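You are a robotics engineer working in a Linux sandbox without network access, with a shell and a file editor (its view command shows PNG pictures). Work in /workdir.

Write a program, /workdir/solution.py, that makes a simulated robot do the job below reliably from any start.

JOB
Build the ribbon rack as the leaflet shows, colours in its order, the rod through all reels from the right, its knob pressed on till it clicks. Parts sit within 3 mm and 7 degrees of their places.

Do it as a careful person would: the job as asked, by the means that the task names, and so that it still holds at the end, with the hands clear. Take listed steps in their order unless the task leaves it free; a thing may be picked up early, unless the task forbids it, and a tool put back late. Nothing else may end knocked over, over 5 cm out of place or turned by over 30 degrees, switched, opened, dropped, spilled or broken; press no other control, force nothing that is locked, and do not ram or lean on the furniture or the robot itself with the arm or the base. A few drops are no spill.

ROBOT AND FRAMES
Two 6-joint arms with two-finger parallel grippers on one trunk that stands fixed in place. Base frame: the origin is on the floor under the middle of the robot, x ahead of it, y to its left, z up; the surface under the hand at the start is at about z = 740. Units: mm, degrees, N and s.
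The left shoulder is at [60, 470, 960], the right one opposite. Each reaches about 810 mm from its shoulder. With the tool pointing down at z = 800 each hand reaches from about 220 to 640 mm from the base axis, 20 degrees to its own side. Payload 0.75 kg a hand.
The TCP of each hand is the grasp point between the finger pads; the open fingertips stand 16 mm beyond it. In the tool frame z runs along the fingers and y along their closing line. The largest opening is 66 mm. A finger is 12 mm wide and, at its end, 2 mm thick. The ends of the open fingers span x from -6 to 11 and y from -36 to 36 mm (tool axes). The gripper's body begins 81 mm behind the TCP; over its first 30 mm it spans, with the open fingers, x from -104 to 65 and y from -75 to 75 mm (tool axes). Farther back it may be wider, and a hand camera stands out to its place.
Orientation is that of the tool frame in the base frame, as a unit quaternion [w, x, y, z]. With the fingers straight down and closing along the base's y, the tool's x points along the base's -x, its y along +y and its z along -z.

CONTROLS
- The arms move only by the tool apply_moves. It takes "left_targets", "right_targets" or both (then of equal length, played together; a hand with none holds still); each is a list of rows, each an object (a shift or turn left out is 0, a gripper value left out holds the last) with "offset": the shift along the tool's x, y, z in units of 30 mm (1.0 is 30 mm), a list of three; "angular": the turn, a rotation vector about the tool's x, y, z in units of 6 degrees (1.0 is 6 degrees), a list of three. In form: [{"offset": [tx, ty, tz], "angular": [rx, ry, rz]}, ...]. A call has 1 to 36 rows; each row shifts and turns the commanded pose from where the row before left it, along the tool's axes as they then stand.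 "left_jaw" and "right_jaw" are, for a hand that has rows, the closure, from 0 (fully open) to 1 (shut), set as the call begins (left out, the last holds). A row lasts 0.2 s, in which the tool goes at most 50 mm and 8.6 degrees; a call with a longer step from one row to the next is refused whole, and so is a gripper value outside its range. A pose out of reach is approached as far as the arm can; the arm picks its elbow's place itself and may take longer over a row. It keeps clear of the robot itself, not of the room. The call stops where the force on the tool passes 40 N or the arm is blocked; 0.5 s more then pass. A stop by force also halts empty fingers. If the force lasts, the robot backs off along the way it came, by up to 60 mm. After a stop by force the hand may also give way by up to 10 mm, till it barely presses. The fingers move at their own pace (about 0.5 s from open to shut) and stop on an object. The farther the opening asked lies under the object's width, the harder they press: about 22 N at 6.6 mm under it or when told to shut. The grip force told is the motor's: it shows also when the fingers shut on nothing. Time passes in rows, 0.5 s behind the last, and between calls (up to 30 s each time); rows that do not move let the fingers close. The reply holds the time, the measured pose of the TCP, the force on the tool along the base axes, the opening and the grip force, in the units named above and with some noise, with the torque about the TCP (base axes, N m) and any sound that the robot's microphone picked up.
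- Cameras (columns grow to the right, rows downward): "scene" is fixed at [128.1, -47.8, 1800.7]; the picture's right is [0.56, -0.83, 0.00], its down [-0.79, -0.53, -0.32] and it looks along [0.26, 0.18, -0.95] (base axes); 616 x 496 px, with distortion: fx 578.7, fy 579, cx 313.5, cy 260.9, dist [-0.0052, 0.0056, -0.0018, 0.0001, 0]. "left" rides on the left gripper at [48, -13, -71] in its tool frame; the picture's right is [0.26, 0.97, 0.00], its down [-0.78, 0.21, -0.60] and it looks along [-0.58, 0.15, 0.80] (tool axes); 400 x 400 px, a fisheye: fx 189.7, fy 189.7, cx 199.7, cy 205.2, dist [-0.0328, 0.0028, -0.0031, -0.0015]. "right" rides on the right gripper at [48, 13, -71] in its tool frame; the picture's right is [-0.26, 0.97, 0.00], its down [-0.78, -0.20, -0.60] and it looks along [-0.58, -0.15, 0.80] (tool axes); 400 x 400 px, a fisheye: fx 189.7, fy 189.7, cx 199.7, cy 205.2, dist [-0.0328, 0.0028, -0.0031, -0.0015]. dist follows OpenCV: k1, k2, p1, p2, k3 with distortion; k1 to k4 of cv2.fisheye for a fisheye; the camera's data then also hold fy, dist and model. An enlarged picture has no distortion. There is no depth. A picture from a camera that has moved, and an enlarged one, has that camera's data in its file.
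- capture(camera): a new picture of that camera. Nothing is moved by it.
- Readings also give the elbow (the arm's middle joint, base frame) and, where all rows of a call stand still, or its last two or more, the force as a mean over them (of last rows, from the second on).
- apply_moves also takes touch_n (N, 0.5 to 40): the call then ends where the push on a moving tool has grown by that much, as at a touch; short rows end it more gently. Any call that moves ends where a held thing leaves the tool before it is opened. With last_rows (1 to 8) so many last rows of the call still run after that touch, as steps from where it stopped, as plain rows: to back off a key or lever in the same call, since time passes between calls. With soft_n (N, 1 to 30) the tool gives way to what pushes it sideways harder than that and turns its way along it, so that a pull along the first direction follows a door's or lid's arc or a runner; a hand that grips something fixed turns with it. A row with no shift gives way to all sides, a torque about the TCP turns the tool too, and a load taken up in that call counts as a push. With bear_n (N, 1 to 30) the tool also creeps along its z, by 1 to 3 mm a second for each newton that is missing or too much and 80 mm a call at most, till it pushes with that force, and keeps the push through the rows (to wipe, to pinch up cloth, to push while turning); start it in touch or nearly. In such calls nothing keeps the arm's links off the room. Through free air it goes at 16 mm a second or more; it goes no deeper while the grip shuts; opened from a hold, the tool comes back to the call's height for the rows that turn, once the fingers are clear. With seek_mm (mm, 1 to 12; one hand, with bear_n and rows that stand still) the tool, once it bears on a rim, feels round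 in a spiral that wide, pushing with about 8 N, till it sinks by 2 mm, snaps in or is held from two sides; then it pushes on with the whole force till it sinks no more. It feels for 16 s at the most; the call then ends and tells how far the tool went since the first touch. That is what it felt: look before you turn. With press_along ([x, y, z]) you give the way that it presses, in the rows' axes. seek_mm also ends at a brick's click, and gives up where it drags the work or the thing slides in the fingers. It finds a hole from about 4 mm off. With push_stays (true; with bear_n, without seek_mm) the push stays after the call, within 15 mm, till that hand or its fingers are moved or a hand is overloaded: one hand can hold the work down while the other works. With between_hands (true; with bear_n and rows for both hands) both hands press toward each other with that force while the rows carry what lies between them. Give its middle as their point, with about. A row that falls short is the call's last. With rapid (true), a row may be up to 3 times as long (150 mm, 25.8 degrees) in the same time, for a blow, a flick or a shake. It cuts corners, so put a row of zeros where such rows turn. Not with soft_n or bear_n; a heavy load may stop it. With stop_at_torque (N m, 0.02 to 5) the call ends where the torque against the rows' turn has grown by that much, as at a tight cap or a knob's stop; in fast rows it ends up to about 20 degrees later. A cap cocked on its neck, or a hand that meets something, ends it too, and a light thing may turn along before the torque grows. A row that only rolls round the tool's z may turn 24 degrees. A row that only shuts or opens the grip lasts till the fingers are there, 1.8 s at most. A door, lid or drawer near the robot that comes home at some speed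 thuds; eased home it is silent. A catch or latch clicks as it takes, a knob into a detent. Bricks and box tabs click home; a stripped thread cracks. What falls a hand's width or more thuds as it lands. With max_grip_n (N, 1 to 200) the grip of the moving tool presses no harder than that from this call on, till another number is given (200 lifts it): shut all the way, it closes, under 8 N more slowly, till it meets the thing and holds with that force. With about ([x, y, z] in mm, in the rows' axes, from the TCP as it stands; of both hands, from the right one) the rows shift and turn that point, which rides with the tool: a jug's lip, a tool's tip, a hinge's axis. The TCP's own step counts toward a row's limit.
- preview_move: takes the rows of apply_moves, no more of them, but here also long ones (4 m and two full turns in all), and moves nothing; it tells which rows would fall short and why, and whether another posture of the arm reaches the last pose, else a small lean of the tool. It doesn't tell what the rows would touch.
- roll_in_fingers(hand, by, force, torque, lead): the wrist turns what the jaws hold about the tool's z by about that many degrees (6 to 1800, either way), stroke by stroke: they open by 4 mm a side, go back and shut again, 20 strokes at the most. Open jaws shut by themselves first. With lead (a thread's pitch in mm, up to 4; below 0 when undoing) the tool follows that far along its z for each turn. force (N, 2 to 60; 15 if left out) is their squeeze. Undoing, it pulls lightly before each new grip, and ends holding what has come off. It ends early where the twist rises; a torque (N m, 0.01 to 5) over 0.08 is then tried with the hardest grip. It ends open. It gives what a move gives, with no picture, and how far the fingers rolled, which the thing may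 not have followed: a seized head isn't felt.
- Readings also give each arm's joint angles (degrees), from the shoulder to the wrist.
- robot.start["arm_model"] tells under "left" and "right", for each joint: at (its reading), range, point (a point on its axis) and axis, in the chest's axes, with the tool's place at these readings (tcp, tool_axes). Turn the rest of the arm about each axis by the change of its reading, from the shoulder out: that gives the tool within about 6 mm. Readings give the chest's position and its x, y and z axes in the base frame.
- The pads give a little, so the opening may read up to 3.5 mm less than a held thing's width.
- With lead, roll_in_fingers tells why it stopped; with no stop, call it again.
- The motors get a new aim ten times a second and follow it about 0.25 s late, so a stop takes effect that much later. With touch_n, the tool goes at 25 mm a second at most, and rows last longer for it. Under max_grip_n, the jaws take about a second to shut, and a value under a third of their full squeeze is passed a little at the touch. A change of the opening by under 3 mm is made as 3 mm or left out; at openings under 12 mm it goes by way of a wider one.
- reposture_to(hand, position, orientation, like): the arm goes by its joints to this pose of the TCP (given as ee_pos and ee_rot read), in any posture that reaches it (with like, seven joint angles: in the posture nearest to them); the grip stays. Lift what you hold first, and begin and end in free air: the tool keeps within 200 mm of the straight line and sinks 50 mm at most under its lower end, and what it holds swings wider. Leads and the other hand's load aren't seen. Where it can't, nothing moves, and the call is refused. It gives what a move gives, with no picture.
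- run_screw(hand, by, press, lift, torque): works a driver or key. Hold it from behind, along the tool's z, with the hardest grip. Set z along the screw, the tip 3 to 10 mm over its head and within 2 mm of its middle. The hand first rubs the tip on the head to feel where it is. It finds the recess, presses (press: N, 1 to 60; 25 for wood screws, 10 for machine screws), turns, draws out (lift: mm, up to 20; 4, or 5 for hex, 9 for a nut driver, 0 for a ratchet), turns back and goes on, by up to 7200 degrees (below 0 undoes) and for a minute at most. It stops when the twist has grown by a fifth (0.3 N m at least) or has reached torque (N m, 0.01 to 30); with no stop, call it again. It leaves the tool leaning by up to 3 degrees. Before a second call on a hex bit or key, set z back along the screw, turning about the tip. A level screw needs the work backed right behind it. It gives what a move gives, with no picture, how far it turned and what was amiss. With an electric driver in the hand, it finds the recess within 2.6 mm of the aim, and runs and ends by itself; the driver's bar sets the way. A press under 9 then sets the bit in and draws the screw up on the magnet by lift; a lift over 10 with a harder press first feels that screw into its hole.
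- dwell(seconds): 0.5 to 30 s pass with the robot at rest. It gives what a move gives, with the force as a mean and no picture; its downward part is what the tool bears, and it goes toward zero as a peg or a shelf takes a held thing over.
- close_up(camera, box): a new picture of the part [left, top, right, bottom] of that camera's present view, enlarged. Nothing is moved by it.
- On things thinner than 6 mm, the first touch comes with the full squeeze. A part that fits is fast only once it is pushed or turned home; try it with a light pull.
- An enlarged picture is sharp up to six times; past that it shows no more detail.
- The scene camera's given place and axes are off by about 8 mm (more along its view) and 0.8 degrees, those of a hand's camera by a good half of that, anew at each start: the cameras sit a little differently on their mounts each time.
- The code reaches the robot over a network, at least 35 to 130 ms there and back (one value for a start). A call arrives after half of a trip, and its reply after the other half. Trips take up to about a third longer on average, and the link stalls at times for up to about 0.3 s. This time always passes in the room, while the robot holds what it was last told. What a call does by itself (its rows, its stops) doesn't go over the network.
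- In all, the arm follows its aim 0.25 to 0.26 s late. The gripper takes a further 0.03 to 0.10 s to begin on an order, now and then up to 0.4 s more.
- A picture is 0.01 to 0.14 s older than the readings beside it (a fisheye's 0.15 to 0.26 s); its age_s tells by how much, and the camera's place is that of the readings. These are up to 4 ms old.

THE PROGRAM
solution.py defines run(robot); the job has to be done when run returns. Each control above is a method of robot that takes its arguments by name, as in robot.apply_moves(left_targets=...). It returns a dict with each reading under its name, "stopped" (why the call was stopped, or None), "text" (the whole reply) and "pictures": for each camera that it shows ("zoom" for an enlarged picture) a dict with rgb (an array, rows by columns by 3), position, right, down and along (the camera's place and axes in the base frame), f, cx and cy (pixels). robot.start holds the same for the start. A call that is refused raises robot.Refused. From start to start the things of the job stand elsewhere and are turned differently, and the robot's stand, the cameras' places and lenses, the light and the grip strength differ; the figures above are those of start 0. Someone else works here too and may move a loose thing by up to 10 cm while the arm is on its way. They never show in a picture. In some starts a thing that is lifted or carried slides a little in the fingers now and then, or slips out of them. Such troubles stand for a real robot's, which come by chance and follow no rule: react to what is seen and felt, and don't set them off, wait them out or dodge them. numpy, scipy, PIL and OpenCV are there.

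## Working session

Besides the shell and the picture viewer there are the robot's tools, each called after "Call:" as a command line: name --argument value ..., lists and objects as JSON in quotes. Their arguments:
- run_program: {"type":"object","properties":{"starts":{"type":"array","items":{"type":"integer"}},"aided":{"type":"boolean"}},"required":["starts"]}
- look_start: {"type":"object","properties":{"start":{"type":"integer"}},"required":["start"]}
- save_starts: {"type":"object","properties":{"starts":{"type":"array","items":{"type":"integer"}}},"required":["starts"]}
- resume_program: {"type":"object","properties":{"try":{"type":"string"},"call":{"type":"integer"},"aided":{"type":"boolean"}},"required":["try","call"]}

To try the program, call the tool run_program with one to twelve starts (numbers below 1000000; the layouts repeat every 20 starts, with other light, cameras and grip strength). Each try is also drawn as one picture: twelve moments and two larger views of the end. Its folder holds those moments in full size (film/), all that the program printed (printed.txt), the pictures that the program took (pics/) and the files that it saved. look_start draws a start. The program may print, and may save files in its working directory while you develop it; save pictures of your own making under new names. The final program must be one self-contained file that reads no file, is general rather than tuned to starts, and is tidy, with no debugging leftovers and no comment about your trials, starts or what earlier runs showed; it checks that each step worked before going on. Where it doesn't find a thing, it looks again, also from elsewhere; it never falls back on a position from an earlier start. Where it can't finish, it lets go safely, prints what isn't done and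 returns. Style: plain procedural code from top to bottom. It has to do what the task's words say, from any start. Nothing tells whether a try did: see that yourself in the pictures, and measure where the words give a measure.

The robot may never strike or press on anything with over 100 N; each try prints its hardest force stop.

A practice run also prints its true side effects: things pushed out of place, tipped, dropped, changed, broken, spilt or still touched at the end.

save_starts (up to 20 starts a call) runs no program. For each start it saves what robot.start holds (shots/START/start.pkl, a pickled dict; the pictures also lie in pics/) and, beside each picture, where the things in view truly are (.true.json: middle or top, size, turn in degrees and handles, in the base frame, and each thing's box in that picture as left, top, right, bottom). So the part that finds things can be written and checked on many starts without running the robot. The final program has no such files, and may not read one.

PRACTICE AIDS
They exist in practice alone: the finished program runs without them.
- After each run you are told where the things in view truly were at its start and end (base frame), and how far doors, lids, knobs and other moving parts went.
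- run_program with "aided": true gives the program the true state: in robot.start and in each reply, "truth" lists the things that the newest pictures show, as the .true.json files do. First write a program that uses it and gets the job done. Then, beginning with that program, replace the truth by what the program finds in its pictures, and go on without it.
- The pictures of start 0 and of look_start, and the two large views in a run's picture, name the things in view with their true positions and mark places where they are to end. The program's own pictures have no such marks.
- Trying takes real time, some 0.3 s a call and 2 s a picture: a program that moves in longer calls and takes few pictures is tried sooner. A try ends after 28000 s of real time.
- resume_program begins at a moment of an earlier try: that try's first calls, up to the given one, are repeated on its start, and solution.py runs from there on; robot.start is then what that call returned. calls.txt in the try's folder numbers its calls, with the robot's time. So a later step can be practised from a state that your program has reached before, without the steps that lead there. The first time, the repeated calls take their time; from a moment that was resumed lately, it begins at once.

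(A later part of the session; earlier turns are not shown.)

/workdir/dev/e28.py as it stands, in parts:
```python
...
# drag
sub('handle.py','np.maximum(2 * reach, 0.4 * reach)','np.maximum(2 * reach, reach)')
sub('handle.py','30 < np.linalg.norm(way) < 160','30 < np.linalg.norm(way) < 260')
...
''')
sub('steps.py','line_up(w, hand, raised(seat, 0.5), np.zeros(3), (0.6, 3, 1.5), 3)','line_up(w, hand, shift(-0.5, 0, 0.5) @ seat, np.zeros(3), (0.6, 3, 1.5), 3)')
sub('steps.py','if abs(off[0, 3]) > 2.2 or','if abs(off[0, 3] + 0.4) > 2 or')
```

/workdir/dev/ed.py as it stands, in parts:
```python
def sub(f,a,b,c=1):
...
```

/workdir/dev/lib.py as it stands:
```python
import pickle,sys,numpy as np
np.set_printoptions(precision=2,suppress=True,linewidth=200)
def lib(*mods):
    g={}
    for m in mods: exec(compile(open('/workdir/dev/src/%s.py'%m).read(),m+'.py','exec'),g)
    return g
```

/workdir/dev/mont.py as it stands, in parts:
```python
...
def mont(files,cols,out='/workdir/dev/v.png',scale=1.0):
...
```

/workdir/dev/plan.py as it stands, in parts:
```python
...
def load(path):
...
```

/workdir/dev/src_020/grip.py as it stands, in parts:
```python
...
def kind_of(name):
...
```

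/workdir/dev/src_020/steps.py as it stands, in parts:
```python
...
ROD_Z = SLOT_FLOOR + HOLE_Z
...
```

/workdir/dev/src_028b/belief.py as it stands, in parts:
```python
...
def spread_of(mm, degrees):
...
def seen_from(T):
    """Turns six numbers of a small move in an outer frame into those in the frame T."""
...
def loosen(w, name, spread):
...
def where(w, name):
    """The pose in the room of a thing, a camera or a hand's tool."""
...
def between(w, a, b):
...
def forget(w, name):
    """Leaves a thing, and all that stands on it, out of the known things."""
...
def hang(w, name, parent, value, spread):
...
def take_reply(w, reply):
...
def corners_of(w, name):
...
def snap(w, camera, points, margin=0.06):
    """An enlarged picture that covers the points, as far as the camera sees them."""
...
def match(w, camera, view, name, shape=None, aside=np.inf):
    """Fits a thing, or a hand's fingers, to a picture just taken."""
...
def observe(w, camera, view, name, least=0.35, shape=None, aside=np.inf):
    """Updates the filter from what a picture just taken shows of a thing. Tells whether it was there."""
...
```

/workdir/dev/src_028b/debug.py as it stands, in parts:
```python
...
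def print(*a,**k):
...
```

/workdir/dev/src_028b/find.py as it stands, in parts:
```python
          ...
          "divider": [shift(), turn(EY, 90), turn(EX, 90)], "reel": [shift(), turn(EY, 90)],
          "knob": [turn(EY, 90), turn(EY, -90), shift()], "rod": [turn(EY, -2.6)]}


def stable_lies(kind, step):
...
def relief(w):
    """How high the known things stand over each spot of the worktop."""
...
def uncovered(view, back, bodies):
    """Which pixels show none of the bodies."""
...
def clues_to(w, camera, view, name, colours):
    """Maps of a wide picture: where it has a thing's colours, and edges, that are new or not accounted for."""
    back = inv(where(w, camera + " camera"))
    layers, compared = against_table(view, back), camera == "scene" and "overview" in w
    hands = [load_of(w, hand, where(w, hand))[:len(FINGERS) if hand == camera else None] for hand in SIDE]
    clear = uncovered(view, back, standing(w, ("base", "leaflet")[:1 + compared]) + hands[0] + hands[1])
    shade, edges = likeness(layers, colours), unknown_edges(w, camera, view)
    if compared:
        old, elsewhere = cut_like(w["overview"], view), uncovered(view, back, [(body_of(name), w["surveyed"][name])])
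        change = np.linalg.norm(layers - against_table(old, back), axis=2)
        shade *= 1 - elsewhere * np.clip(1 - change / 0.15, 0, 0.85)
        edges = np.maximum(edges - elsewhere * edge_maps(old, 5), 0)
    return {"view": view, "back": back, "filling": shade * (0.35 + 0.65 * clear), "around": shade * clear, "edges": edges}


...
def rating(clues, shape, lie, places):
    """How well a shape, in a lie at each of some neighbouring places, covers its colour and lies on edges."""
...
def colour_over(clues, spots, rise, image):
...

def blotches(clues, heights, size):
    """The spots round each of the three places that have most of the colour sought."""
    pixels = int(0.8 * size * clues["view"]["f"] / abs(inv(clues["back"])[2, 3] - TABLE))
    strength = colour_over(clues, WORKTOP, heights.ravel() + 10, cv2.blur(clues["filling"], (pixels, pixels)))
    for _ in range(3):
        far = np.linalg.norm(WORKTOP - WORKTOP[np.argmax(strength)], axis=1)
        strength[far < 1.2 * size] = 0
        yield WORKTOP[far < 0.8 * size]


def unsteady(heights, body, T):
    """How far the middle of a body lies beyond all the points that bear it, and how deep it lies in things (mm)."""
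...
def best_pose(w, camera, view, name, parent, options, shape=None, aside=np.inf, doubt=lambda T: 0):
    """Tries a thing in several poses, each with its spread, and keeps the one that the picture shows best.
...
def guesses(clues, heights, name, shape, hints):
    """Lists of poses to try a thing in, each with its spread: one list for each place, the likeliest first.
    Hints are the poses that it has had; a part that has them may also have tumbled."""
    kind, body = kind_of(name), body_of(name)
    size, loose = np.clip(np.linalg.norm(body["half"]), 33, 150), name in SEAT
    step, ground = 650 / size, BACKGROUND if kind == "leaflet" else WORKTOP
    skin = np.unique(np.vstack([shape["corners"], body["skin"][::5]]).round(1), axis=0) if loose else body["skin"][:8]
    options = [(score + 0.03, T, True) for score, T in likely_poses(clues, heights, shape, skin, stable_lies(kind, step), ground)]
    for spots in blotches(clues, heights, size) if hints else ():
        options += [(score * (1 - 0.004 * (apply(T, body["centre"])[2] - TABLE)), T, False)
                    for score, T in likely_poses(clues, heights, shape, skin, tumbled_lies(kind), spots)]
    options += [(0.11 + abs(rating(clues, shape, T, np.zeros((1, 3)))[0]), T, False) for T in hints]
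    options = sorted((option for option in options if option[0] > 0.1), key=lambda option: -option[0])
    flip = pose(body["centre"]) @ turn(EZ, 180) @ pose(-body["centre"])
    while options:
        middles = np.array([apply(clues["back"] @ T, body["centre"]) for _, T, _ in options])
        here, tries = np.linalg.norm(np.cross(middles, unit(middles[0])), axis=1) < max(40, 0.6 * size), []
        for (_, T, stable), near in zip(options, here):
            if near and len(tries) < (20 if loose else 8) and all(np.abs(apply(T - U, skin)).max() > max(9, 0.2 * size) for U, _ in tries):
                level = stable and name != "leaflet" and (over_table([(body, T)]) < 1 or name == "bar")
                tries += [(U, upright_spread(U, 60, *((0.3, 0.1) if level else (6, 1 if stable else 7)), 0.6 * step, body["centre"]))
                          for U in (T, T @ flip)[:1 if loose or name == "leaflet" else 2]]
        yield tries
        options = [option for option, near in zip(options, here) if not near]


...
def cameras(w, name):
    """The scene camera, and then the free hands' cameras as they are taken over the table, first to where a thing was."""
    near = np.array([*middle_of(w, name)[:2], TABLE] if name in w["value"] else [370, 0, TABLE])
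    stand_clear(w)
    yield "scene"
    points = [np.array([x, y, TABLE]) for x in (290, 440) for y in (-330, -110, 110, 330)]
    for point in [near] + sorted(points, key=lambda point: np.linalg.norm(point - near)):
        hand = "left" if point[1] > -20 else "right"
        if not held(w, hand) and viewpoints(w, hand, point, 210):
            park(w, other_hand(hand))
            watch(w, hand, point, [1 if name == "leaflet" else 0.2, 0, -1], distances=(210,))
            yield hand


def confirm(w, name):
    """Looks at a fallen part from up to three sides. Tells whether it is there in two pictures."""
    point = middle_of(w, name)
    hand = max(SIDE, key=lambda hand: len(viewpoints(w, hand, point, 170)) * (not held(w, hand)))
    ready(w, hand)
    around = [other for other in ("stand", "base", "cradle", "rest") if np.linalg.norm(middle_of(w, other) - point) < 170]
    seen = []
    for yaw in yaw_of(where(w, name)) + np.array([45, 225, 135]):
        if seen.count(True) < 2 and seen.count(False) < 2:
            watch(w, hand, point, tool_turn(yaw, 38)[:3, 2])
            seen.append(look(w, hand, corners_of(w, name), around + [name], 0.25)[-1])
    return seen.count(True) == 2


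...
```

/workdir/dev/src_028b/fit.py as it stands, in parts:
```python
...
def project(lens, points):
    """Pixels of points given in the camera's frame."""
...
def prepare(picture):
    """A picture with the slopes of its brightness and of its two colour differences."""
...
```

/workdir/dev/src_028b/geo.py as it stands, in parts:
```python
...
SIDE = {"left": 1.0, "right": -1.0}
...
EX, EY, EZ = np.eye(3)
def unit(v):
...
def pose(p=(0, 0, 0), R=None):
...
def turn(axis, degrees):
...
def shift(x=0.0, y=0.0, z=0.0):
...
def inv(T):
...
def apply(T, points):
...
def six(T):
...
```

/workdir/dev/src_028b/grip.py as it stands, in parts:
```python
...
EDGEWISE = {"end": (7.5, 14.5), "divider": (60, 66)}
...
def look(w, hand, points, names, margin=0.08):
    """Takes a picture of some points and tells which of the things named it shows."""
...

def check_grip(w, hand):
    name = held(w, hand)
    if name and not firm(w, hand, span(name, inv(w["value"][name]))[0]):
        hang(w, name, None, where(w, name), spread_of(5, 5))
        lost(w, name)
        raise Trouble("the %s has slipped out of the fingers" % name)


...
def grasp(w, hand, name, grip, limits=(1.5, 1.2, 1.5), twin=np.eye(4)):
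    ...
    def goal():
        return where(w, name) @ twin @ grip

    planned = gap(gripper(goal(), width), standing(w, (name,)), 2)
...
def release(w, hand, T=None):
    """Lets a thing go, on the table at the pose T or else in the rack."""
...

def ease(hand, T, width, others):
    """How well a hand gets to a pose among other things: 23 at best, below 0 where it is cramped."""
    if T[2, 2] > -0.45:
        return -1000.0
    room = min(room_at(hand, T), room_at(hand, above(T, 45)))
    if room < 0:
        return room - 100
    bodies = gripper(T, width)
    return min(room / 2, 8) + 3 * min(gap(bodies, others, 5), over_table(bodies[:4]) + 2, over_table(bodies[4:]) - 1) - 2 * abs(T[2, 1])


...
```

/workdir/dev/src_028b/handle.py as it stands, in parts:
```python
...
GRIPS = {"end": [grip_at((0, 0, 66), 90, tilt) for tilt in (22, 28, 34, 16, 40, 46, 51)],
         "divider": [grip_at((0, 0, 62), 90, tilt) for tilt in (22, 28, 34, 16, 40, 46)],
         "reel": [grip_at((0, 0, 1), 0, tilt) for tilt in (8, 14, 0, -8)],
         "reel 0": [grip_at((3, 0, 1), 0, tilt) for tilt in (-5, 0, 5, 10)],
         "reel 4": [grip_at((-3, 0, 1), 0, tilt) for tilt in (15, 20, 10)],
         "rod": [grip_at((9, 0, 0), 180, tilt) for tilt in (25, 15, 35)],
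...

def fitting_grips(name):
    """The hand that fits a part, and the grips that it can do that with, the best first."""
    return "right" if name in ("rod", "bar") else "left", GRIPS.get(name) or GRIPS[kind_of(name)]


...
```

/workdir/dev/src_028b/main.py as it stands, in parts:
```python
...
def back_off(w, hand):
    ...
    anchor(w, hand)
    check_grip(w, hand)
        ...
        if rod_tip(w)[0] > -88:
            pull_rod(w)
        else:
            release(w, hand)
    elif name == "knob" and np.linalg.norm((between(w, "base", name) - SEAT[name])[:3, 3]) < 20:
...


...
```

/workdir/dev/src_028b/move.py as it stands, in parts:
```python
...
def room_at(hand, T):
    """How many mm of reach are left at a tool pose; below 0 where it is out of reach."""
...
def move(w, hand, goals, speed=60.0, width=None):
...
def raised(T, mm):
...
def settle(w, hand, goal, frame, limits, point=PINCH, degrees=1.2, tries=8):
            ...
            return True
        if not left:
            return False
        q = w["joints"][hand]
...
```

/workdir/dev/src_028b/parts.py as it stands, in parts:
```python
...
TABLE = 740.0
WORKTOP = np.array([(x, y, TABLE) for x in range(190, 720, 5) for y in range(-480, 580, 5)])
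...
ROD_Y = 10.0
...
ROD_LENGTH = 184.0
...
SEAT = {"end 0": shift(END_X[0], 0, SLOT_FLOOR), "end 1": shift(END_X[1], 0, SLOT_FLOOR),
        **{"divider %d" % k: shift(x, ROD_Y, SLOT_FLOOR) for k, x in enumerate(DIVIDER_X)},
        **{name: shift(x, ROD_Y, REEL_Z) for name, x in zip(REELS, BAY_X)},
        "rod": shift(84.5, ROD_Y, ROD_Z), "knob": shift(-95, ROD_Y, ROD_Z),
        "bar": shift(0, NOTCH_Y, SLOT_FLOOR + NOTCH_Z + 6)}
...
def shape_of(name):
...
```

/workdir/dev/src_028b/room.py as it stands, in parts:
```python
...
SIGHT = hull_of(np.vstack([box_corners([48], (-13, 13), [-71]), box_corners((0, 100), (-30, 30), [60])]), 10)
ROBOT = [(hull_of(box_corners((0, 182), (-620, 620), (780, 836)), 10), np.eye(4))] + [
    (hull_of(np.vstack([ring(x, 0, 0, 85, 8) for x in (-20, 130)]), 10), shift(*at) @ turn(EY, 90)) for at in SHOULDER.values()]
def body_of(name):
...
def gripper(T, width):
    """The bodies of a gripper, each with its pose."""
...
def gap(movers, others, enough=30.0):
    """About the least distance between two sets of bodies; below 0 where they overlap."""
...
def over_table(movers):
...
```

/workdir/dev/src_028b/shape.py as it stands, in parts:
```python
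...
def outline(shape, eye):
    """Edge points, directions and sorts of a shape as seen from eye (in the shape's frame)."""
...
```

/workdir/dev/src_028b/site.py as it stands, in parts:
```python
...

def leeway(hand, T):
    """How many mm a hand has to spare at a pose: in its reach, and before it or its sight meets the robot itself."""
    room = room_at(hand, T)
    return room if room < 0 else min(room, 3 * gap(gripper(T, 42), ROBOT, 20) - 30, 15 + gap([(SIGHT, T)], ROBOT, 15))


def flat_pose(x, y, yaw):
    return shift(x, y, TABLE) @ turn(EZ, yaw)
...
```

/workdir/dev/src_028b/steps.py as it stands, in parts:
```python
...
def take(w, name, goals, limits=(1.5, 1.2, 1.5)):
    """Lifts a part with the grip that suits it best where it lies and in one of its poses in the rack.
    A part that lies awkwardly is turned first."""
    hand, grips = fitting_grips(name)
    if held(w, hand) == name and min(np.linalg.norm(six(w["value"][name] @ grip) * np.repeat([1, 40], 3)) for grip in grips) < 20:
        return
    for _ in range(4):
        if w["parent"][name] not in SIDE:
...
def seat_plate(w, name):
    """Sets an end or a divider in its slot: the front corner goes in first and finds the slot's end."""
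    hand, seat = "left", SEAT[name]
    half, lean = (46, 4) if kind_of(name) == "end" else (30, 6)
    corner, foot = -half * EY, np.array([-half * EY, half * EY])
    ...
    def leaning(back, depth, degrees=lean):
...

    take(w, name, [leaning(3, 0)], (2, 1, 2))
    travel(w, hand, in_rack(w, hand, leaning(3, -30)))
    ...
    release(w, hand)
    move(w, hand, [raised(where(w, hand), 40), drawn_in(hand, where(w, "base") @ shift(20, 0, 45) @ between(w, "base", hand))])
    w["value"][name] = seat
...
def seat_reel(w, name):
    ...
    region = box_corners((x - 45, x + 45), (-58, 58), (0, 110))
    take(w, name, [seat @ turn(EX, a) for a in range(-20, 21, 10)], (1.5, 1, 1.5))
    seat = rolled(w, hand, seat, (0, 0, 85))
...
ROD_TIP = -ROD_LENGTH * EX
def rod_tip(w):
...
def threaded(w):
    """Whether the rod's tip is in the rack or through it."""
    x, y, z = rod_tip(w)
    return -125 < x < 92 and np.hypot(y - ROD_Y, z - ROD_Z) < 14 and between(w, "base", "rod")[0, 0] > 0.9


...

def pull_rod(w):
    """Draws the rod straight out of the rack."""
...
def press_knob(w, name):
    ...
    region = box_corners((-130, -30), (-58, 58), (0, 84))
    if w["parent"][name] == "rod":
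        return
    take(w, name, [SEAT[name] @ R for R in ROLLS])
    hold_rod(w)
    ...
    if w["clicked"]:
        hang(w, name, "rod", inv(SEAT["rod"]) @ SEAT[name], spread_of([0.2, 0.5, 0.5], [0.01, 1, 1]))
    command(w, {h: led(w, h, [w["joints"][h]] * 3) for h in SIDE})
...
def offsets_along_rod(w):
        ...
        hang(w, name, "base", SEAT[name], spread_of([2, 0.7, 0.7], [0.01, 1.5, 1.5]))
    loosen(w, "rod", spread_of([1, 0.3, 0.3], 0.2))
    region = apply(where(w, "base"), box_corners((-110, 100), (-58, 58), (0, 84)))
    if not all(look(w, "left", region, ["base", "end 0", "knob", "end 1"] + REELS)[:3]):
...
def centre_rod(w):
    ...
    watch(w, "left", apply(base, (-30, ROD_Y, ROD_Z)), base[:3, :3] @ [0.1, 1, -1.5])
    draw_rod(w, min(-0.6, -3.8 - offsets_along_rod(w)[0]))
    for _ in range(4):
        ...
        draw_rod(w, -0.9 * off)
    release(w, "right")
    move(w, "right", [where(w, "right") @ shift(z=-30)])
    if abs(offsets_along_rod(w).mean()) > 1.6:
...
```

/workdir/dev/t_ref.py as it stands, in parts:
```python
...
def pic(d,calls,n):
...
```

```bash
cd /workdir/dev; python3 lg.py 028_start47 512 600 | grep -v "match left reel\|match .* base" | cut -c1-200 | head -90; grep -h JUDGE ../runs/028_start47/log.txt
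```

```text
512 move left at [352.7 89.3 814.6] miss [0.9 -0.5 0.2] F [1.8, -1.6, -2.1] w 44.5
512 STEP centring the rod
513 travel left at [293.8 4.7 957.5] miss [-0.8 -2.2 -0.4] room 93 w 65.9 8.8s
514 match left end 0 n 232 m 0.59 odd 2.6 chg [-0.2 -0.0 0.3 0.0 2.8 -0.0]
514 match left knob n 55 m 0.70 odd 3.2 chg [-0.9 3.4 0.4 0.0 -0.3 -0.6]
514 match left end 1 n 231 m 0.63 odd 0.9 chg [0.3 -0.2 0.1 -0.0 2.0 0.0]
519 settle right True 5 from [-2.8 -0. -0.] [0. 0. 0.] to [0.1 0.9 -1.6] [-0.2 -0.2 -0.0]
520 match left end 0 n 230 m 0.57 odd 4.0 chg [-0.4 -0.0 0.2 -0. -3.2 -0.0]
520 match left knob n 52 m 0.74 odd 6.9 chg [0.2 -1.1 -2.2 -0.0 -0.7 0.0]
520 match left end 1 n 232 m 0.63 odd 4.5 chg [-0.1 0.1 0.1 0.3 -2.3 0.]
522 settle right True 2 from [1.8 0. -0.] [0. 0. 0.] to [0.0 -0.0 0.7] [-0.0 0.1 -0.1]
523 match left end 0 n 232 m 0.61 odd 1.1 chg [0.0 0.0 0.0 0. 1.9 0.0]
523 match left knob n 54 m 0.72 odd 2.2 chg [-0.9 1.2 -0.5 0.0 -0.3 -0.3]
523 match left end 1 n 230 m 0.64 odd 1.1 chg [0.3 0. -0.0 -0.0 1.2 -0.0]
526 settle right True 3 from [1.1 0. -0.] [0. 0. 0.] to [0.4 -0.6 0.0] [-0.1 0.1 -0.0]
527 match left end 0 n 233 m 0.60 odd 0.3 chg [0.0 0.1 0.0 0. 0.6 0.0]
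527 match left knob n 53 m 0.75 odd 1.1 chg [-0.5 0.9 -0.8 0.0 -0.4 -0.2]
527 match left end 1 n 232 m 0.62 odd 2.4 chg [0.2 0.4 -0.0 -0.1 0.7 0.0]
528 jaw right 42 41.6 0.0
529 move right at [311.8 -149. 828.7] miss [1.0 1.0 1.9] F [1.7, 2.5, -2.0] w 41.6
530 match left end 0 n 233 m 0.59 odd 0.1 chg [-0.0 0.0 0.0 0.0 -0.0 0.0]
530 match left knob n 53 m 0.75 odd 0.9 chg [-1. 1.3 -2.4 0. -0.7 -0.6]
530 match left end 1 n 232 m 0.68 odd 1.7 chg [0.2 0.3 -0.1 -0.1 -0.0 0.1]
530 CENTRED {'end 0': 0.3, 'end 1': 0.8, 'divider 0': -0.2, 'divider 1': 0.0, 'divider 2': 0.1, 'divider 3': 0.1, 'reel 0': 1.6, 'reel 1': -1.3, 'reel 2':
530 STEP laying the bar
531 travel left at [216.4 531.2 1058.8] miss [-1.3 -1.1 1.1] room 76 w 65.9 3.8s
532 GRASP right bar ease 22.0 z [-0.0 -0.0 -1.] y [0.9 -0.1 0.]
533 travel right at [423.6 -334.4 805.3] miss [0.0 0.1 -0.8] room 104 w 24.5 4.1s
534 match right bar n 259 m 0.73 odd 9.4 chg [-0.0 -1.3 0.6 0.7 -0.0 -0.5]
535 move right at [421. -334.1 760.1] miss [1.7 0.1 -0.5] F [0.9, 0.3, 1.5] w 24.5
536 match right bar n 206 m 0.76 odd 5.6 chg [-0.9 0.8 1.2 -0.4 0.1 -0.1]
538 settle right True 2 from [1.2 3.4 -0.6] [0.5 0.4 0.0] to [-0.2 0.6 -0.3] [0.8 -0.0 -0.0]
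539 jaw right 0 10.8 32.5
540 move right at [422.5 -332.8 787.9] miss [0.2 -0.7 1.4] F [0.6, 0.5, -2.5] w 10.8
541 travel right at [287.7 -32. 865.6] miss [0.6 -0.7 0.6] room 109 w 10.8 5.5s
542 travel left at [188.7 74.7 976.4] miss [0.5 -0.3 1.2] room 129 w 65.9 4.9s
543 match right bar n 86 m 0.75 odd 0.8 chg [0. -0.3 -0.1 0.4 -0.0 0.0]
543 match right end 0 None
543 match right end 1 n 22 m 0.84 odd 0.2 chg [-0.0 0.0 0.0 0.0 0.1 -0.0]
543 WORK bar [-1.6 -1.8 35.4 -0.1 1.0 179.8]
544 match left bar n 278 m 0.70 odd 3.6 chg [0.5 -1.1 -0.0 -0.0 -0.2 -0.0]
544 match left end 0 n 201 m 0.56 odd 1.8 chg [-0.3 -0.1 0.1 -0.1 0.2 0.1]
544 match left end 1 n 179 m 0.67 odd 0.5 chg [0.0 0.0 -0.0 -0.0 0.0 0.0]
544 WORK bar [-2.3 -1.2 35.4 0.1 0.7 179.7]
545 move right at [288.5 -33.9 850.3] miss [-0.7 0.5 -0.9] F [-0.5, 1.0, 0.5] w 10.8
546 match right bar n 85 m 0.76 odd 0.6 chg [-0. 0.0 -0.0 0.4 0.3 0.0]
546 match right end 0 None
546 match right end 1 None
546 WORK bar [0.1 -0.4 19.0 0.4 -0.7 -179.7]
547 match left bar n 280 m 0.70 odd 1.4 chg [-0.1 -0.2 -0.4 -0.4 -0.1 -0.1]
547 match left end 0 n 189 m 0.61 odd 0.8 chg [-0.0 0.0 -0.0 -0.1 0.0 0.0]
547 match left end 1 n 139 m 0.72 odd 0.7 chg [0.0 0.1 -0.0 -0.0 -0.0 0.1]
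547 WORK bar [0.2 -0.1 18.5 0.2 -0.1 -179.9]
547 settle right True 0 from [-0.2 0.1 -0.5] [0.1 0.1 -0.1] to [-0.2 0.1 -0.5] [0.1 0.1 -0.1]
548 move right at [288.2 -34.3 833.4] miss [-0.6 1.0 0.3] F [0.9, 1.4, 1.1] w 10.8
549 match right bar n 86 m 0.77 odd 0.7 chg [-0.0 0.0 -0. 0.4 0.6 0.0]
549 match right end 0 None
549 match right end 1 None
549 WORK bar [0.8 0.0 1.6 -1.2 0.7 179.9]
550 match left bar n 263 m 0.71 odd 1.6 chg [0.0 -0.0 -0.0 -0.6 -0.7 -0.]
550 match left end 0 n 201 m 0.64 odd 0.9 chg [0.0 -0.0 -0.1 -0.0 -0.1 -0.0]
550 match left end 1 n 110 m 0.73 odd 0.4 chg [0.0 0.1 -0.0 -0.0 -0.0 0.0]
550 WORK bar [0.7 0.1 1.6 -0.0 -0.1 179.9]
551 settle right True 1 from [-1.2 -0.1 -1.1] [-0.1 0.0 0.0] to [-0.5 -0.8 0.4] [-0.1 -0.1 -0.0]
552 jaw right 25 24.9 0.0
553 move right at [288.4 -32.9 881.1] miss [0.2 -0.1 0.8] F [0.0, 0.2, -2.2] w 24.9
554 match left bar n 298 m 0.76 odd 2.9 chg [0.1 -1.0 -0.4 -1.3 0.1 -0.1]
554 SEAT bar [-0.1 0.9 -0.3 -0.2 -2.0 179.9]
554 STEP taking the hands away
555 travel left at [216.7 531.2 1060.2] miss [-1.7 -1.2 -0.1] room 76 w 65.9 3.2s
556 travel right at [215. -530.3 1058.6] miss [-0.0 0.3 1.4] room 76 w 65.5 3.3s
556 PRINT The rack is built.
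557 JUDGE {'end 0': [0.8, 0.2, 0.0], 'end 1': [0.1, 0.9, 0.0], 'divider 0': [0.0, 0.1, 0.5], 'divider 1': [-0.4, -0.6, 0.5], 'divider 2': [0.0, -0.2, 0.5]
557 END
[557] JUDGE {'end 0': [0.8, 0.2, 0.0], 'end 1': [0.1, 0.9, 0.0], 'divider 0': [0.0, 0.1, 0.5], 'divider 1': [-0.4, -0.6, 0.5], 'divider 2': [0.0, -0.2, 0.5], 'divider 3': [0.4, 0.3, 0.5], 'reel 0': [1.4, -0.4, 0.2], 'reel 1': [-1.1, -0.4, 0.2], 'reel 2': [-1.7, -0.2, 0.2], 'reel 3': [-1.3, 0.3, 0.2], 'reel 4': [-0.8, -0.2, 0.2], 'rod': [2.1, -0.3, -0.5], 'knob': [2.3, -1.0, -0.5], 'bar': [0.5, 0.6, 0.0]}
```

```bash
cd /workdir/dev; rm -rf src_028b; cat > t_knob.py <<'E'
from lib import *
import os,re,glob
from t_ref import pic
g=lib(*'geo shape parts fit belief room move grip find handle site steps'.split()); globals().update(g)
for d in sorted(glob.glob('/workdir/runs/02[6-8]_*')):
    log=open(d+'/log.txt').read()
    m=re.findall(r'\[(\d+)\]\s+CENTRED',log); j=re.findall(r'JUDGE (.*)',log)
    if not m or not j: continue
    n=int(m[-1]); J=eval(j[0])
    calls=[c for c in pickle.load(open(d+'/calls.pkl','rb'))['calls'] if not isinstance(c[2],str)]
    w=pickle.load(open(d+'/w_%d.pkl'%n,'rb')); w['reply']=next(c[2] for c in calls[n-1::-1] if c[0] not in('close_up','capture'))
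    view=prepare(pic(d,calls,n-1))
    old=(between(w,'base','knob')-SEAT['knob'])[:3,3]
    hang(w,'knob','base',shift(z=-0.6)@SEAT['knob'],spread_of([2.5,0.4,0.4],[0.01,0.5,0.5]))
    f=match(w,'left',view,'knob'); observe(w,'left',view,'knob')
    print(d[-11:],'old',old.round(1),'new',(between(w,'base','knob')-SEAT['knob'])[:3,3].round(1),'m %.2f odd %.1f'%(f['match'],f['odd']),'true',J['knob'],J['rod'][0],'ray',unit(inv(between(w,'left camera','knob'))[:3,3]).round(2))
E
python3 t_knob.py
```

```text
026_start20 old [0.6 0.6 0.3] new [ 0.5 -0.1 -0.6] m 0.50 odd 1.7 true [0.5, 0.3, -0.5] 1.2 ray [ 0.08 -0.41  0.91]
026_start26 old [-1.6  4.2 -8.2] new [ 0.2  0.1 -0.6] m 0.77 odd 0.8 true [-0.3, -0.6, -0.5] 0.1 ray [ 0.2  -0.46  0.87]
026_start37 old [-1.4  3.  -7.1] new [-0.4 -0.  -0.6] m 0.52 odd 1.6 true [-0.9, -1.3, -0.5] -0.2 ray [ 0.21 -0.45  0.87]
026_start38 old [-2.1  4.2 -7.6] new [-0.2  0.2 -0.5] m 0.76 odd 1.1 true [-0.7, 1.1, -0.5] 0.1 ray [ 0.24 -0.47  0.85]
027_start40 old [-2.1  1.1 -3.7] new [-1.4 -0.2 -0.8] m 0.76 odd 1.7 true [-0.2, -1.1, -0.5] -0.1 ray [ 0.23 -0.46  0.86]
027_start41 old [-2.7  4.1 -7.2] new [-0.6  0.2 -0.6] m 0.68 odd 1.2 true [-0.2, 1.4, -0.5] -0.2 ray [ 0.26 -0.48  0.84]
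027_start42 old [-1.9  3.7 -5.8] new [-0.6  0.4 -0.4] m 0.73 odd 2.8 true [0.2, 2.3, -0.5] 0.7 ray [ 0.19 -0.48  0.86]
027_start44 old [ 0.7 -1.6  3.4] new [ 0.   0.2 -0.4] m 0.66 odd 1.7 true [-0.0, 0.6, -0.5] 0.1 ray [ 0.08 -0.46  0.89]
027_start45 old [-2.7  1.1 -3.5] new [-1.8 -0.2 -0.7] m 0.77 odd 1.6 true [-1.4, -0.7, -0.5] -1.0 ray [ 0.28 -0.44  0.85]
027_start49 old [-2.   3.1 -5.7] new [-0.2  0.2 -0.5] m 0.74 odd 1.1 true [0.2, -0.7, -0.5] 0.4 ray [ 0.29 -0.43  0.85]
027_start53 old [-0.9  1.1 -1.3] new [-0.6  0.3 -0.4] m 0.60 odd 2.5 true [-0.7, 0.0, -0.5] -0.3 ray [ 0.16 -0.47  0.87]
027_start56 old [-2.2  3.1 -6. ] new [-0.7  0.2 -0.5] m 0.76 odd 1.4 true [-0.2, -0.9, -0.5] -0.3 ray [ 0.22 -0.44  0.87]
027_start58 old [-1.4  3.4 -5.6] new [-0.2  0.4 -0.4] m 0.73 odd 2.9 true [-0.4, 0.0, -0.5] 0.2 ray [ 0.19 -0.45  0.87]
028_start43 old [-2.3  3.8 -6.3] new [-0.6  0.4 -0.4] m 0.69 odd 3.1 true [-0.2, 0.8, -0.5] -0.6 ray [ 0.23 -0.45  0.86]
028_start46 old [-2.6  4.4 -6.5] new [-0.6  0.5 -0.4] m 0.75 odd 4.2 true [-0.6, 0.7, -0.5] -0.6 ray [ 0.26 -0.46  0.85]
028_start47 old [ -2.9   7.2 -14.6] new [ 1.2 -0.1 -0.7] m 0.60 odd 2.4 true [2.3, -1.0, -0.5] 2.1 ray [ 0.23 -0.45  0.86]
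028_start48 old [-1.2  2.5 -6.7] new [ 0.2 -0.3 -0.8] m 0.70 odd 2.2 true [1.1, -1.0, -0.5] 1.3 ray [ 0.23 -0.46  0.86]
028_start49 old [-1.3  2.7 -6.3] new [-0.4 -0.1 -0.7] m 0.67 odd 1.8 true [-0.2, 0.1, -0.5] 0.1 ray [ 0.15 -0.46  0.88]
028_start50 old [-1.7  3.2 -4.2] new [-0.5  0.6 -0.3] m 0.77 odd 4.3 true [-0.8, 1.7, -0.5] -0.6 ray [ 0.27 -0.45  0.85]
028_start54 old [-1.6  2.7 -4.9] new [-0.1  0.2 -0.5] m 0.78 odd 0.9 true [-0.2, 0.1, -0.5] 0.7 ray [ 0.29 -0.46  0.84]
```

```bash
cd /workdir/dev; grep -o '"name": "rod knob"[^}]*' ../shots/0/pics/000_scene.true.json | head -1; python3 - <<'E'
from ed import sub
# 1 hand for plates
sub('handle.py','''def fitting_grips(name):
    """The hand that fits a part, and the grips that it can do that with, the best first."""
    return "right" if name in ("rod", "bar") else "left", GRIPS.get(name) or GRIPS[kind_of(name)]
''','''def fitting_grips(w, name):
    """The hand that fits a part, and the grips that it can do that with, the best first.
    A plate is left to the right hand only where the left one is cramped at its slot."""
    grips, seat = GRIPS.get(name) or GRIPS[kind_of(name)], where(w, "base") @ SEAT[name]
    if kind_of(name) in EDGEWISE:
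        return max(SIDE, key=lambda hand: min(5, max(leeway(hand, seat @ grip) for grip in grips))), grips
    return "right" if name in ("rod", "bar") else "left", grips
''')
sub('handle.py','fitting_grips(name)\n    others','fitting_grips(w, name)\n    others')
lee='''def leeway(hand, T):
    """How many mm a hand has to spare at a pose: in its reach, and before it or its sight meets the robot itself."""
    room = room_at(hand, T)
    return room if room < 0 else min(room, 3 * gap(gripper(T, 42), ROBOT, 20) - 30, 15 + gap([(SIGHT, T)], ROBOT, 15))


'''
sub('site.py',lee,'')
sub('grip.py','def ease(hand, T, width, others):',lee+'def ease(hand, T, width, others):')
sub('steps.py','''    A part that lies awkwardly is turned first."""
    hand, grips = fitting_grips(name)''','''    A part that lies awkwardly is turned first. Returns the hand."""
    hand, grips = fitting_grips(w, name)''')
sub('steps.py','''for grip in grips) < 20:
        return
''','''for grip in grips) < 20:
        return hand
''')
sub('steps.py','''                check_grip(w, hand)
                return
''','''                check_grip(w, hand)
                return hand
''')
sub('steps.py','''    hand, seat = "left", SEAT[name]
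    half, lean =''','''    seat = SEAT[name]
    half, lean =''')
sub('steps.py','    take(w, name, [leaning(3, 0)], (2, 1, 2))','    hand = take(w, name, [leaning(0, 8, 2)], (2, 1, 2))')
sub('steps.py','@ shift(20, 0, 45) @','@ shift(20 * SIDE[hand], 0, 45) @')
sub('steps.py','''    hand, seat = "left", SEAT[name]
    x = seat[0, 3]''','''    seat, x = SEAT[name], SEAT[name][0, 3]''')
sub('steps.py','    take(w, name, [seat @ turn(EX, a) for a in range(-20, 21, 10)]','    hand = take(w, name, [seat @ turn(EX, a) for a in range(-20, 21, 10)]')
# 2 look-alikes
sub('find.py','''def confirm(w, name):''','''def lookalikes(w, name):
    """A part's pose, and the half turns of it that have much the same outline, each with its spread."""
    centre, spread = body_of(name)["centre"], w["cov"][np.ix_(w["rows"][name], w["rows"][name])]
    turns = [shift()] + [pose(centre) @ turn(axis, 180) @ pose(-centre) for axis in HALF_TURNS.get(kind_of(name), ())]
    return [(where(w, name) @ S, seen_from(S) @ spread @ seen_from(S).T + spread_of([3, 1, 1], 1)) for S in turns]


def confirm(w, name):''')
sub('find.py','''            seen.append(look(w, hand, corners_of(w, name), around + [name], 0.25)[-1])
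''','''            view, back = snap(w, hand, corners_of(w, name), 0.25), inv(where(w, name))
            for other in around:
                observe(w, hand, view, other)
            best_pose(w, hand, view, name, None, lookalikes(w, name), doubt=lambda T: 0.01 * np.linalg.norm(six(back @ T)[3:]))
            seen.append(observe(w, hand, view, name))
''')
sub('find.py','''"rod": [turn(EY, -2.6)]}
''','''"rod": [turn(EY, -2.6)]}
HALF_TURNS = {"end": (EX, EY, EZ), "divider": (EX,), "knob": (EY,), "rod": (EZ,)}
''')
# 3 pressing on the table
sub('move.py','''        if not left:
            return False''','''        if not left or np.linalg.norm(w["reply"][hand + "_force"]) > 24:
            return False''')
sub('grip.py','''        return where(w, name) @ twin @ grip
''','''        T = where(w, name) @ twin @ grip
        return raised(T, max(0, -over_table(gripper(T, width)[:4])))
''')
# 4 rod
sub('steps.py','''    """Whether the rod's tip is in the rack or through it."""
    x, y, z = rod_tip(w)
    return -125 < x < 92 and np.hypot(y - ROD_Y, z - ROD_Z) < 14 and between(w, "base", "rod")[0, 0] > 0.9
''','''    """Whether the rod is in the rack or through it."""
    x, y, z = apply(between(w, "base", "rod"), np.outer([1, 0.5, 0], ROD_TIP)).T
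    return -125 < x[0] < 92 and x[2] - x[0] > 0.9 * ROD_LENGTH and np.hypot(y - ROD_Y, z - ROD_Z).min() < 14
''')
sub('steps.py','''def pull_rod(w):''','''def leave_rod(w):
    """Lets go of the rod, which then lies straight in its holes."""
    release(w, "right")
    hang(w, "rod", "base", shift(w["value"]["rod"][0, 3], ROD_Y, ROD_Z), spread_of([1.5, 0.6, 0.6], [0.01, 0.3, 0.3]))


def pull_rod(w):''')
sub('main.py','''            pull_rod(w)
        else:
            release(w, hand)''','''            pull_rod(w)
        else:
            leave_rod(w)''')
sub('steps.py','''    release(w, "right")
    move(w, "right", [where(w, "right") @ shift(z=-30)])''','''    leave_rod(w)
    move(w, "right", [where(w, "right") @ shift(z=-30)])''')
sub('steps.py','''    if w["parent"][name] == "rod":
        return
''','''    if w["parent"][name] == "base":
        return
''')
sub('steps.py','''        hang(w, name, "rod", inv(SEAT["rod"]) @ SEAT[name], spread_of([0.2, 0.5, 0.5], [0.01, 1, 1]))''','''        hang(w, name, "base", SEAT[name], spread_of(1, 1))''')
sub('steps.py','''    loosen(w, "rod", spread_of([1, 0.3, 0.3], 0.2))
    region''','''    hang(w, "knob", "base", raised(SEAT["knob"], -0.5), spread_of([3, 0.4, 0.4], [0.01, 0.5, 0.5]))
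    region''')
sub('steps.py','-3.8 - offsets_along_rod','-2.8 - offsets_along_rod')
# 5 finder
sub('find.py','''    if compared:
        old, elsewhere''','''    if "table" in w:
        spots = WORKTOP[w["table"].ravel() > 0]
        over = np.vstack([spots, spots[spots[:, 0] > spots[:, 0].min() + 120] + 80 * EZ])
        shade *= 1 - 0.8 * uncovered(view, back, [({"skin": over}, shift())])
    if compared:
        old, elsewhere''')
sub('find.py','''def blotches(clues, heights, size):
    """The spots round each of the three places that have most of the colour sought."""
    pixels = int(0.8 * size * clues["view"]["f"] / abs(inv(clues["back"])[2, 3] - TABLE))
    strength = colour_over(clues, WORKTOP, heights.ravel() + 10, cv2.blur(clues["filling"], (pixels, pixels)))
    for _ in range(3):
        far = np.linalg.norm(WORKTOP - WORKTOP[np.argmax(strength)], axis=1)
''','''def blotches(clues, heights, size, places):
    """The spots round some places, and round the three others that have most of the colour sought."""
    pixels = int(0.8 * size * clues["view"]["f"] / abs(inv(clues["back"])[2, 3] - TABLE))
    strength = colour_over(clues, WORKTOP, heights.ravel() + 10, cv2.blur(clues["filling"], (pixels, pixels)))
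    for k in range(len(places) + 3):
        far = np.linalg.norm((WORKTOP - (places[k] if k < len(places) else WORKTOP[np.argmax(strength)]))[:, :2], axis=1)
''')
sub('find.py','''    for spots in blotches(clues, heights, size) if hints else ():''','''    best = [apply(T, body["centre"]) for _, T, _ in sorted(options, key=lambda option: option[0])[-1:]]
    for spots in blotches(clues, heights, size, best) if hints else ():''')
sub('find.py','for x in (290, 440) for y','for x in (290, 430, 570) for y')
E
sed -i 's/fitting_grips(name)/fitting_grips(w,name)/' t_drag.py t_drag2.py t_plan.py t_ref2.py; grep -n "SIDE =" src/*.py; ./b.sh debug; python3 lint.py; python3 smoke.py; sed -n 1,200p src/fit.py
```

```text
"name": "rod knob", "centre": [291.0, 123.0, 750.0], "size": [24.0, 24.0, 20.0], "yaw": 3.0, "tilt": 0, "foot_top_z": [740.0, 760.0], "box": [277, 314, 290, 329]
src/geo.py:7:SIDE = {"left": 1.0, "right": -1.0}
shadows run in load_world
unused globals ['_stepwrap', '_truth', 'load_world', 'seat_plate', 'seat_reel', 'z']
smoke ok


# ---------------------------------------------------------------- fitting shapes to pictures

def camera_pose(picture):
    U, _, V = np.linalg.svd(np.array([picture["right"], picture["down"], picture["along"]]).T)
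    return pose(picture["position"], U @ V)


def project(lens, points):
    """Pixels of points given in the camera's frame."""
    points = np.asarray(points, float)
    if lens.get("model") == "fisheye":
        r = np.hypot(points[..., 0], points[..., 1]) + 1e-9
        t = np.arctan2(r, points[..., 2])
        k = lens["dist"]
        scale = t * (1 + k[0] * t ** 2 + k[1] * t ** 4 + k[2] * t ** 6 + k[3] * t ** 8) / r
    else:
        scale = 1 / np.maximum(points[..., 2], 1e-3)
    return points[..., :2] * (scale * lens["f"])[..., None] + [lens["cx"], lens["cy"]]


def prepare(picture):
    """A picture with the slopes of its brightness and of its two colour differences."""
    view = {k: picture[k] for k in ("rgb", "f", "cx", "cy", "model", "dist") if k in picture}
    rgb = picture["rgb"].astype(np.float32)
    logs = np.log(cv2.GaussianBlur(rgb, (0, 0), 0.8) + 0.25 * np.median(rgb) + 4)
    red, green, blue = cv2.split(logs)
    layers = cv2.merge([(red + green + blue) / 3, 1.3 * (red - green), 0.9 * ((red + green) / 2 - blue)])
    view["dx"] = cv2.Sobel(layers, cv2.CV_32F, 1, 0, scale=1 / 8)
    view["dy"] = cv2.Sobel(layers, cv2.CV_32F, 0, 1, scale=1 / 8)
    view["light"], view["layers"] = layers[..., 0].copy(), layers
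    view["grain"] = max(float(np.median(np.linalg.norm(view["dx"], axis=2))), 0.002)
    return view


def sample(image, pixels):
    pixels = pixels.astype(np.float32)
    return cv2.remap(image, pixels[..., 0], pixels[..., 1], cv2.INTER_LINEAR, borderMode=cv2.BORDER_REPLICATE)


def in_picture(view, pixels, margin=3):
    height, width = view["rgb"].shape[:2]
    return np.all((pixels > margin) & (pixels < np.array([width, height]) - 1 - margin), axis=-1)


def visible_edges(view, shape, T, others):
    """The edge points of a shape at T (camera frame) that show, given other (shape, pose, margin)s."""
    eye = inv(T)[:3, 3]
    points, tangents, sorts = outline(shape, eye)
    seen = apply(T, points)
    keep = (seen[:, 2] > 15) & in_picture(view, project(view, seen))
    keep[keep] = ~hidden(points[keep], eye, shape["solids"])
    for other, place, margin in others:
        back = inv(place)
        keep[keep] = ~hidden(apply(back, seen[keep]), back[:3, 3], other["solids"], margin)
    return points[keep], tangents[keep], sorts[keep]


def linearise(view, T, points, tangents):
    """Pixels of edge points, the edges' normals there, and the pixels' change with the shape's six numbers."""
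    seen = apply(T, points)
    pixels = project(view, seen)
    by_axis = np.stack([project(view, seen + 0.01 * T[:3, k]) - pixels for k in range(3)], axis=2) * 100
    along = np.einsum("nij,nj->ni", by_axis, tangents)
    normals = along[:, ::-1] * [1, -1] / (np.linalg.norm(along, axis=1, keepdims=True) + 1e-9)
    return pixels, normals, np.concatenate([by_axis, np.cross(points[:, None, :], by_axis)], axis=2)


def edge_candidates(view, pixels, normals, grooves, reach):
    """Offsets along each normal of the four strongest edges (or dark lines) nearby, and their strengths."""
    steps = np.arange(-reach - 1, reach + 1.01, 0.5)
    across = normals[:, ::-1] * [1, -1]
    at = pixels[:, None, :] + steps[None, :, None] * normals[:, None, :]
    lanes = [at + k * across[:, None, :] for k in (-1.5, 0, 1.5)]
    dx, dy = (sum(sample(view[name], lane) for lane in lanes) / 3 for name in ("dx", "dy"))
    response = np.linalg.norm(dx * normals[:, None, :1] + dy * normals[:, None, 1:], axis=2)
    response -= np.linalg.norm(dx * across[:, None, :1] + dy * across[:, None, 1:], axis=2)
    if grooves.any():
        line, side = at[grooves], 2.0 * normals[grooves][:, None, :]
        left, middle, right = (sample(view["light"], line + k * side) for k in (-1, 0, 1))
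        response[grooves] = ((left + right) / 2 - middle - 0.25 * np.abs(left - right)) / 2
    before, here, after = response[:, :-2], response[:, 1:-1], response[:, 2:]
    peaks = np.where((here > before) & (here >= after), here, 0)
    offsets = steps[1:-1] + 0.25 * (before - after) / np.minimum(before - 2 * here + after, -1e-9)
    best = np.argsort(-peaks, axis=1)[:, :4]
    excess = np.maximum(np.take_along_axis(peaks, best, 1) - 1.2 * view["grain"], 0)
    return np.clip(np.take_along_axis(offsets, best, 1), -reach - 2, reach + 2), excess / (excess + 0.02)


def edge_maps(view, blur, masks=(1,) * 8):
    """For eight directions, how near each pixel is to an edge with that normal."""
    maps = []
    for a, mask in zip(np.arange(8) * np.pi / 8, masks):
        c, s = np.float32(np.cos(a)), np.float32(np.sin(a))
        response = np.linalg.norm(view["dx"] * c + view["dy"] * s, axis=2)
        response -= np.linalg.norm(view["dy"] * c - view["dx"] * s, axis=2) + 1.5 * view["grain"]
        response = np.maximum(response, 0) * mask
        response = cv2.dilate(response / (response + np.float32(0.025)), np.ones((blur, blur), np.uint8))
        maps.append(cv2.GaussianBlur(response, (0, 0), blur / 2))
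    return np.array(maps)


def direction_bins(normals):
    return np.round(np.arctan2(normals[:, 1], normals[:, 0]) * 8 / np.pi).astype(int) % 8


def search_pose(view, pixels, normals, change, spread):
    """The few changes of pose within the spread (a covariance) that lay most edge points on edges."""
    rng = np.random.default_rng(0)
    root, some = np.linalg.cholesky(spread), rng.permutation(len(pixels))[:250]
    pixels, bins, change = pixels[some], direction_bins(normals[some]), change[some] @ root
    power, ways = np.linalg.eigh(np.einsum("nij,nik->jk", change, change) / len(change))
    sizes = np.sqrt(np.maximum(power, 1e-9))
    if sizes.max() < 1.5:
        return [np.zeros(6)]
    last = np.array(view["light"].shape[::-1]) - 1
    count = int(np.clip(6 * np.maximum(1, 0.3 * sizes).prod(), 3000, 20000))
    tries = 1.25 * rng.standard_normal((count, 6)) * np.minimum(1, sizes / 4) @ ways.T
    for blur in (7, 5, 3, 3):
        if blur not in view:
            view[blur] = edge_maps(view, blur)
        score = 0
        for pixel, by_try, direction in zip(pixels, change, bins):
            column, row = np.clip(np.rint(pixel + tries @ by_try.T), 0, last).astype(int).T
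            score += view[blur][direction][row, column] / len(pixels)
        ranked, kept = tries[np.argsort(0.002 * np.sum(tries ** 2, axis=1) - score)[:400]], []
        while len(ranked) and len(kept) < 12:
            kept.append(ranked[0])
            ranked = ranked[np.linalg.norm((ranked - ranked[0]) @ ways * sizes, axis=1) > 1.5 * blur]
        jitter = rng.standard_normal((len(kept), 120, 6)) * np.minimum(0.6, 0.45 * blur / sizes) @ ways.T
        tries = np.vstack([kept, (np.array(kept)[:, None, :] + jitter).reshape(-1, 6)])
    return [root @ k for k in kept[:3]]


def refine_pose(view, shape, T0, spread, others, change):
    """Pulls a shape onto the edges in a picture. The pose is T0 @ small(change), in the camera's frame.
    A seventh number lets round sides look a little thicker or thinner than they are."""
    stiffness = block_diag(np.linalg.inv(spread), 2.0)
    for reach, widths in ((6, (3.0, 2.2, 1.6, 1.2)), (3, (1.2, 0.9, 0.7, 0.6, 0.6))):
        T = T0 @ small(change)
        points, tangents, sorts = visible_edges(view, shape, T, others)
        if len(points) < 12:
            return None
        pixels, normals, by_pose = linearise(view, T, points, tangents)
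        offsets, strengths = edge_candidates(view, pixels, normals, sorts == GROOVE, reach)
        rows, step = np.column_stack([np.einsum("ni,nij->nj", normals, by_pose), sorts == ROUND]), np.zeros(7)
        for width in widths:
            misses = offsets - (rows @ step)[:, None]
            shares = strengths * np.exp(-0.5 * (misses / width) ** 2)
            total = shares.sum(axis=1)
            weights = total / (total + 0.15) / max(1, len(rows) / 150)
            targets = (shares * offsets).sum(axis=1) / (total + 1e-12)
            info = rows.T @ (rows * weights[:, None])
            step = np.linalg.solve(info + stiffness, rows.T @ (weights * targets) - stiffness[:, :6] @ change)
        change = six(small(change) @ small(step[:6]))
    support = (strengths * np.exp(-0.5 * (offsets - (rows @ step)[:, None]) ** 2)).max(axis=1)
    info -= np.outer(info[6], info[6]) / (info + stiffness)[6, 6]
    return {"pose": T0 @ small(change), "change": change, "info": info[:6, :6], "count": len(rows),
            "match": float(support.mean()), "odd": float(change @ stiffness[:6, :6] @ change + 2 * step[6] ** 2)}


def fit_shape(view, shape, T0, spread, others=(), aside=np.inf):
    """Best pose of a shape near T0 (camera frame) in a picture, or None.
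    It is sought no farther than about aside (mm) across the line of sight."""
    points, tangents, _ = visible_edges(view, shape, T0, others)
    if len(points) < 12:
        return None
    ray, narrow = unit(inv(T0)[:3, 3]), np.linalg.inv(spread)
    narrow[:3, :3] += (np.eye(3) - np.outer(ray, ray)) / aside ** 2
    starts = search_pose(view, *linearise(view, T0, points, tangents), np.linalg.inv(narrow))
    fits = [refine_pose(view, shape, T0, spread, others, start) for start in starts]
    return max((f for f in fits if f), key=lambda f: f["match"] - 0.002 * f["odd"], default=None)
```

```bash
cd /workdir/dev; cat > t_h.py <<'E'
from lib import *
import os,re,time,cv2
from t_ref import pic
from mont import mont
g=lib(*'geo shape parts fit belief room move grip find'.split()); globals().update(g)
d='/workdir/runs/028_start55'; name='divider 3'
calls=[c for c in pickle.load(open(d+'/calls.pkl','rb'))['calls'] if not isinstance(c[2],str)]
ims=[]
for n,cam in ((174,'scene'),(214,'left'),(273,'left'),(326,'right')):
    w=pickle.load(open(d+'/w_170.pkl','rb'))
    take_reply(w,next(c[2] for c in calls[n-1::-1] if c[0] not in('close_up','capture')))
    hints=[where(w,name),w['surveyed'][name],where(w,'base')@SEAT[name]]; forget(w,name)
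    view=prepare(pic(d,calls,n-1)); t=time.time()
    for o in ('stand','base','rest'): observe(w,cam,view,o,.45)
    clues=clues_to(w,cam,view,name,['wood']); im=view['rgb'].copy(); line='%d:'%n; heights=relief(w)
    for j,tries in zip(range(5),guesses(clues,heights,name,shape_of(name),hints)):
        T=tries[0][0]; c=apply(T,body_of(name)['centre']); line+=' %.2f/%d%s'%(rating(clues,shape_of(name),T,np.zeros((1,3)))[0],len(tries),c.round())
        for u in project(view,apply(clues['back']@T,outline(shape_of(name),inv(clues['back']@T)[:3,3])[0][::2])): cv2.circle(im,(int(u[0]),int(u[1])),0,[(0,255,0),(255,255,0),(255,0,0),(255,0,255),(0,0,255)][j],-1)
        if n==174 and j==0:
            zoom=prepare(pic(d,calls,174))
            doubt=lambda T: 0.006 * unsteady(heights, body_of(name), T) - 0.3 * rating(clues, shape_of(name), T, np.zeros((1, 3)))[0]
            best_pose(w,cam,zoom,name,None,tries,None,8,doubt); f=match(w,cam,zoom,name,None,8); T=where(w,'scene camera')@f['pose']
            print('zoom',f['match'],f['odd'],apply(T,body_of(name)['centre']),T[2,:3]); forget(w,name)
    print(line,'%.0fs'%(time.time()-t),flush=True)
    ims+=[im,np.dstack([(255*clues['filling']).astype(np.uint8),(255*clues['edges'].max(0)).astype(np.uint8),0*im[...,0]])]
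mont(ims,4,'v.png')
E
python3 t_h.py
```

```text
zoom 0.6167280982243654 9.519693052133706 [585.15 142.65 779.51] [-0.05  0.62 -0.78]
174: 0.16/20[590. 145. 792.] 0.06/20[506. 404. 783.] 0.01/1[470.  75. 884.] 0.00/1[459. -13. 784.] 0.08/4[520. 365. 761.] 28s
214: 0.11/20[ 370. -295.  774.] 0.02/7[470.  75. 884.] 0.09/16[475. -85. 759.] 0.00/1[459. -13. 784.] 0.00/1[506. 404. 783.] 19s
273: 0.18/20[580. 160. 769.] 0.19/20[ 285. -225.  765.] 0.16/20[445. 110. 802.] 0.16/20[520. 250. 761.] 0.13/2[555. 130. 759.] 11s
326: 0.17/20[ 285. -300.  746.] 0.14/9[ 320. -285.  769.] 0.05/1[ 345. -345.  797.] 0.00/1[470.  75. 884.] 0.00/1[506. 404. 783.] 14s
```

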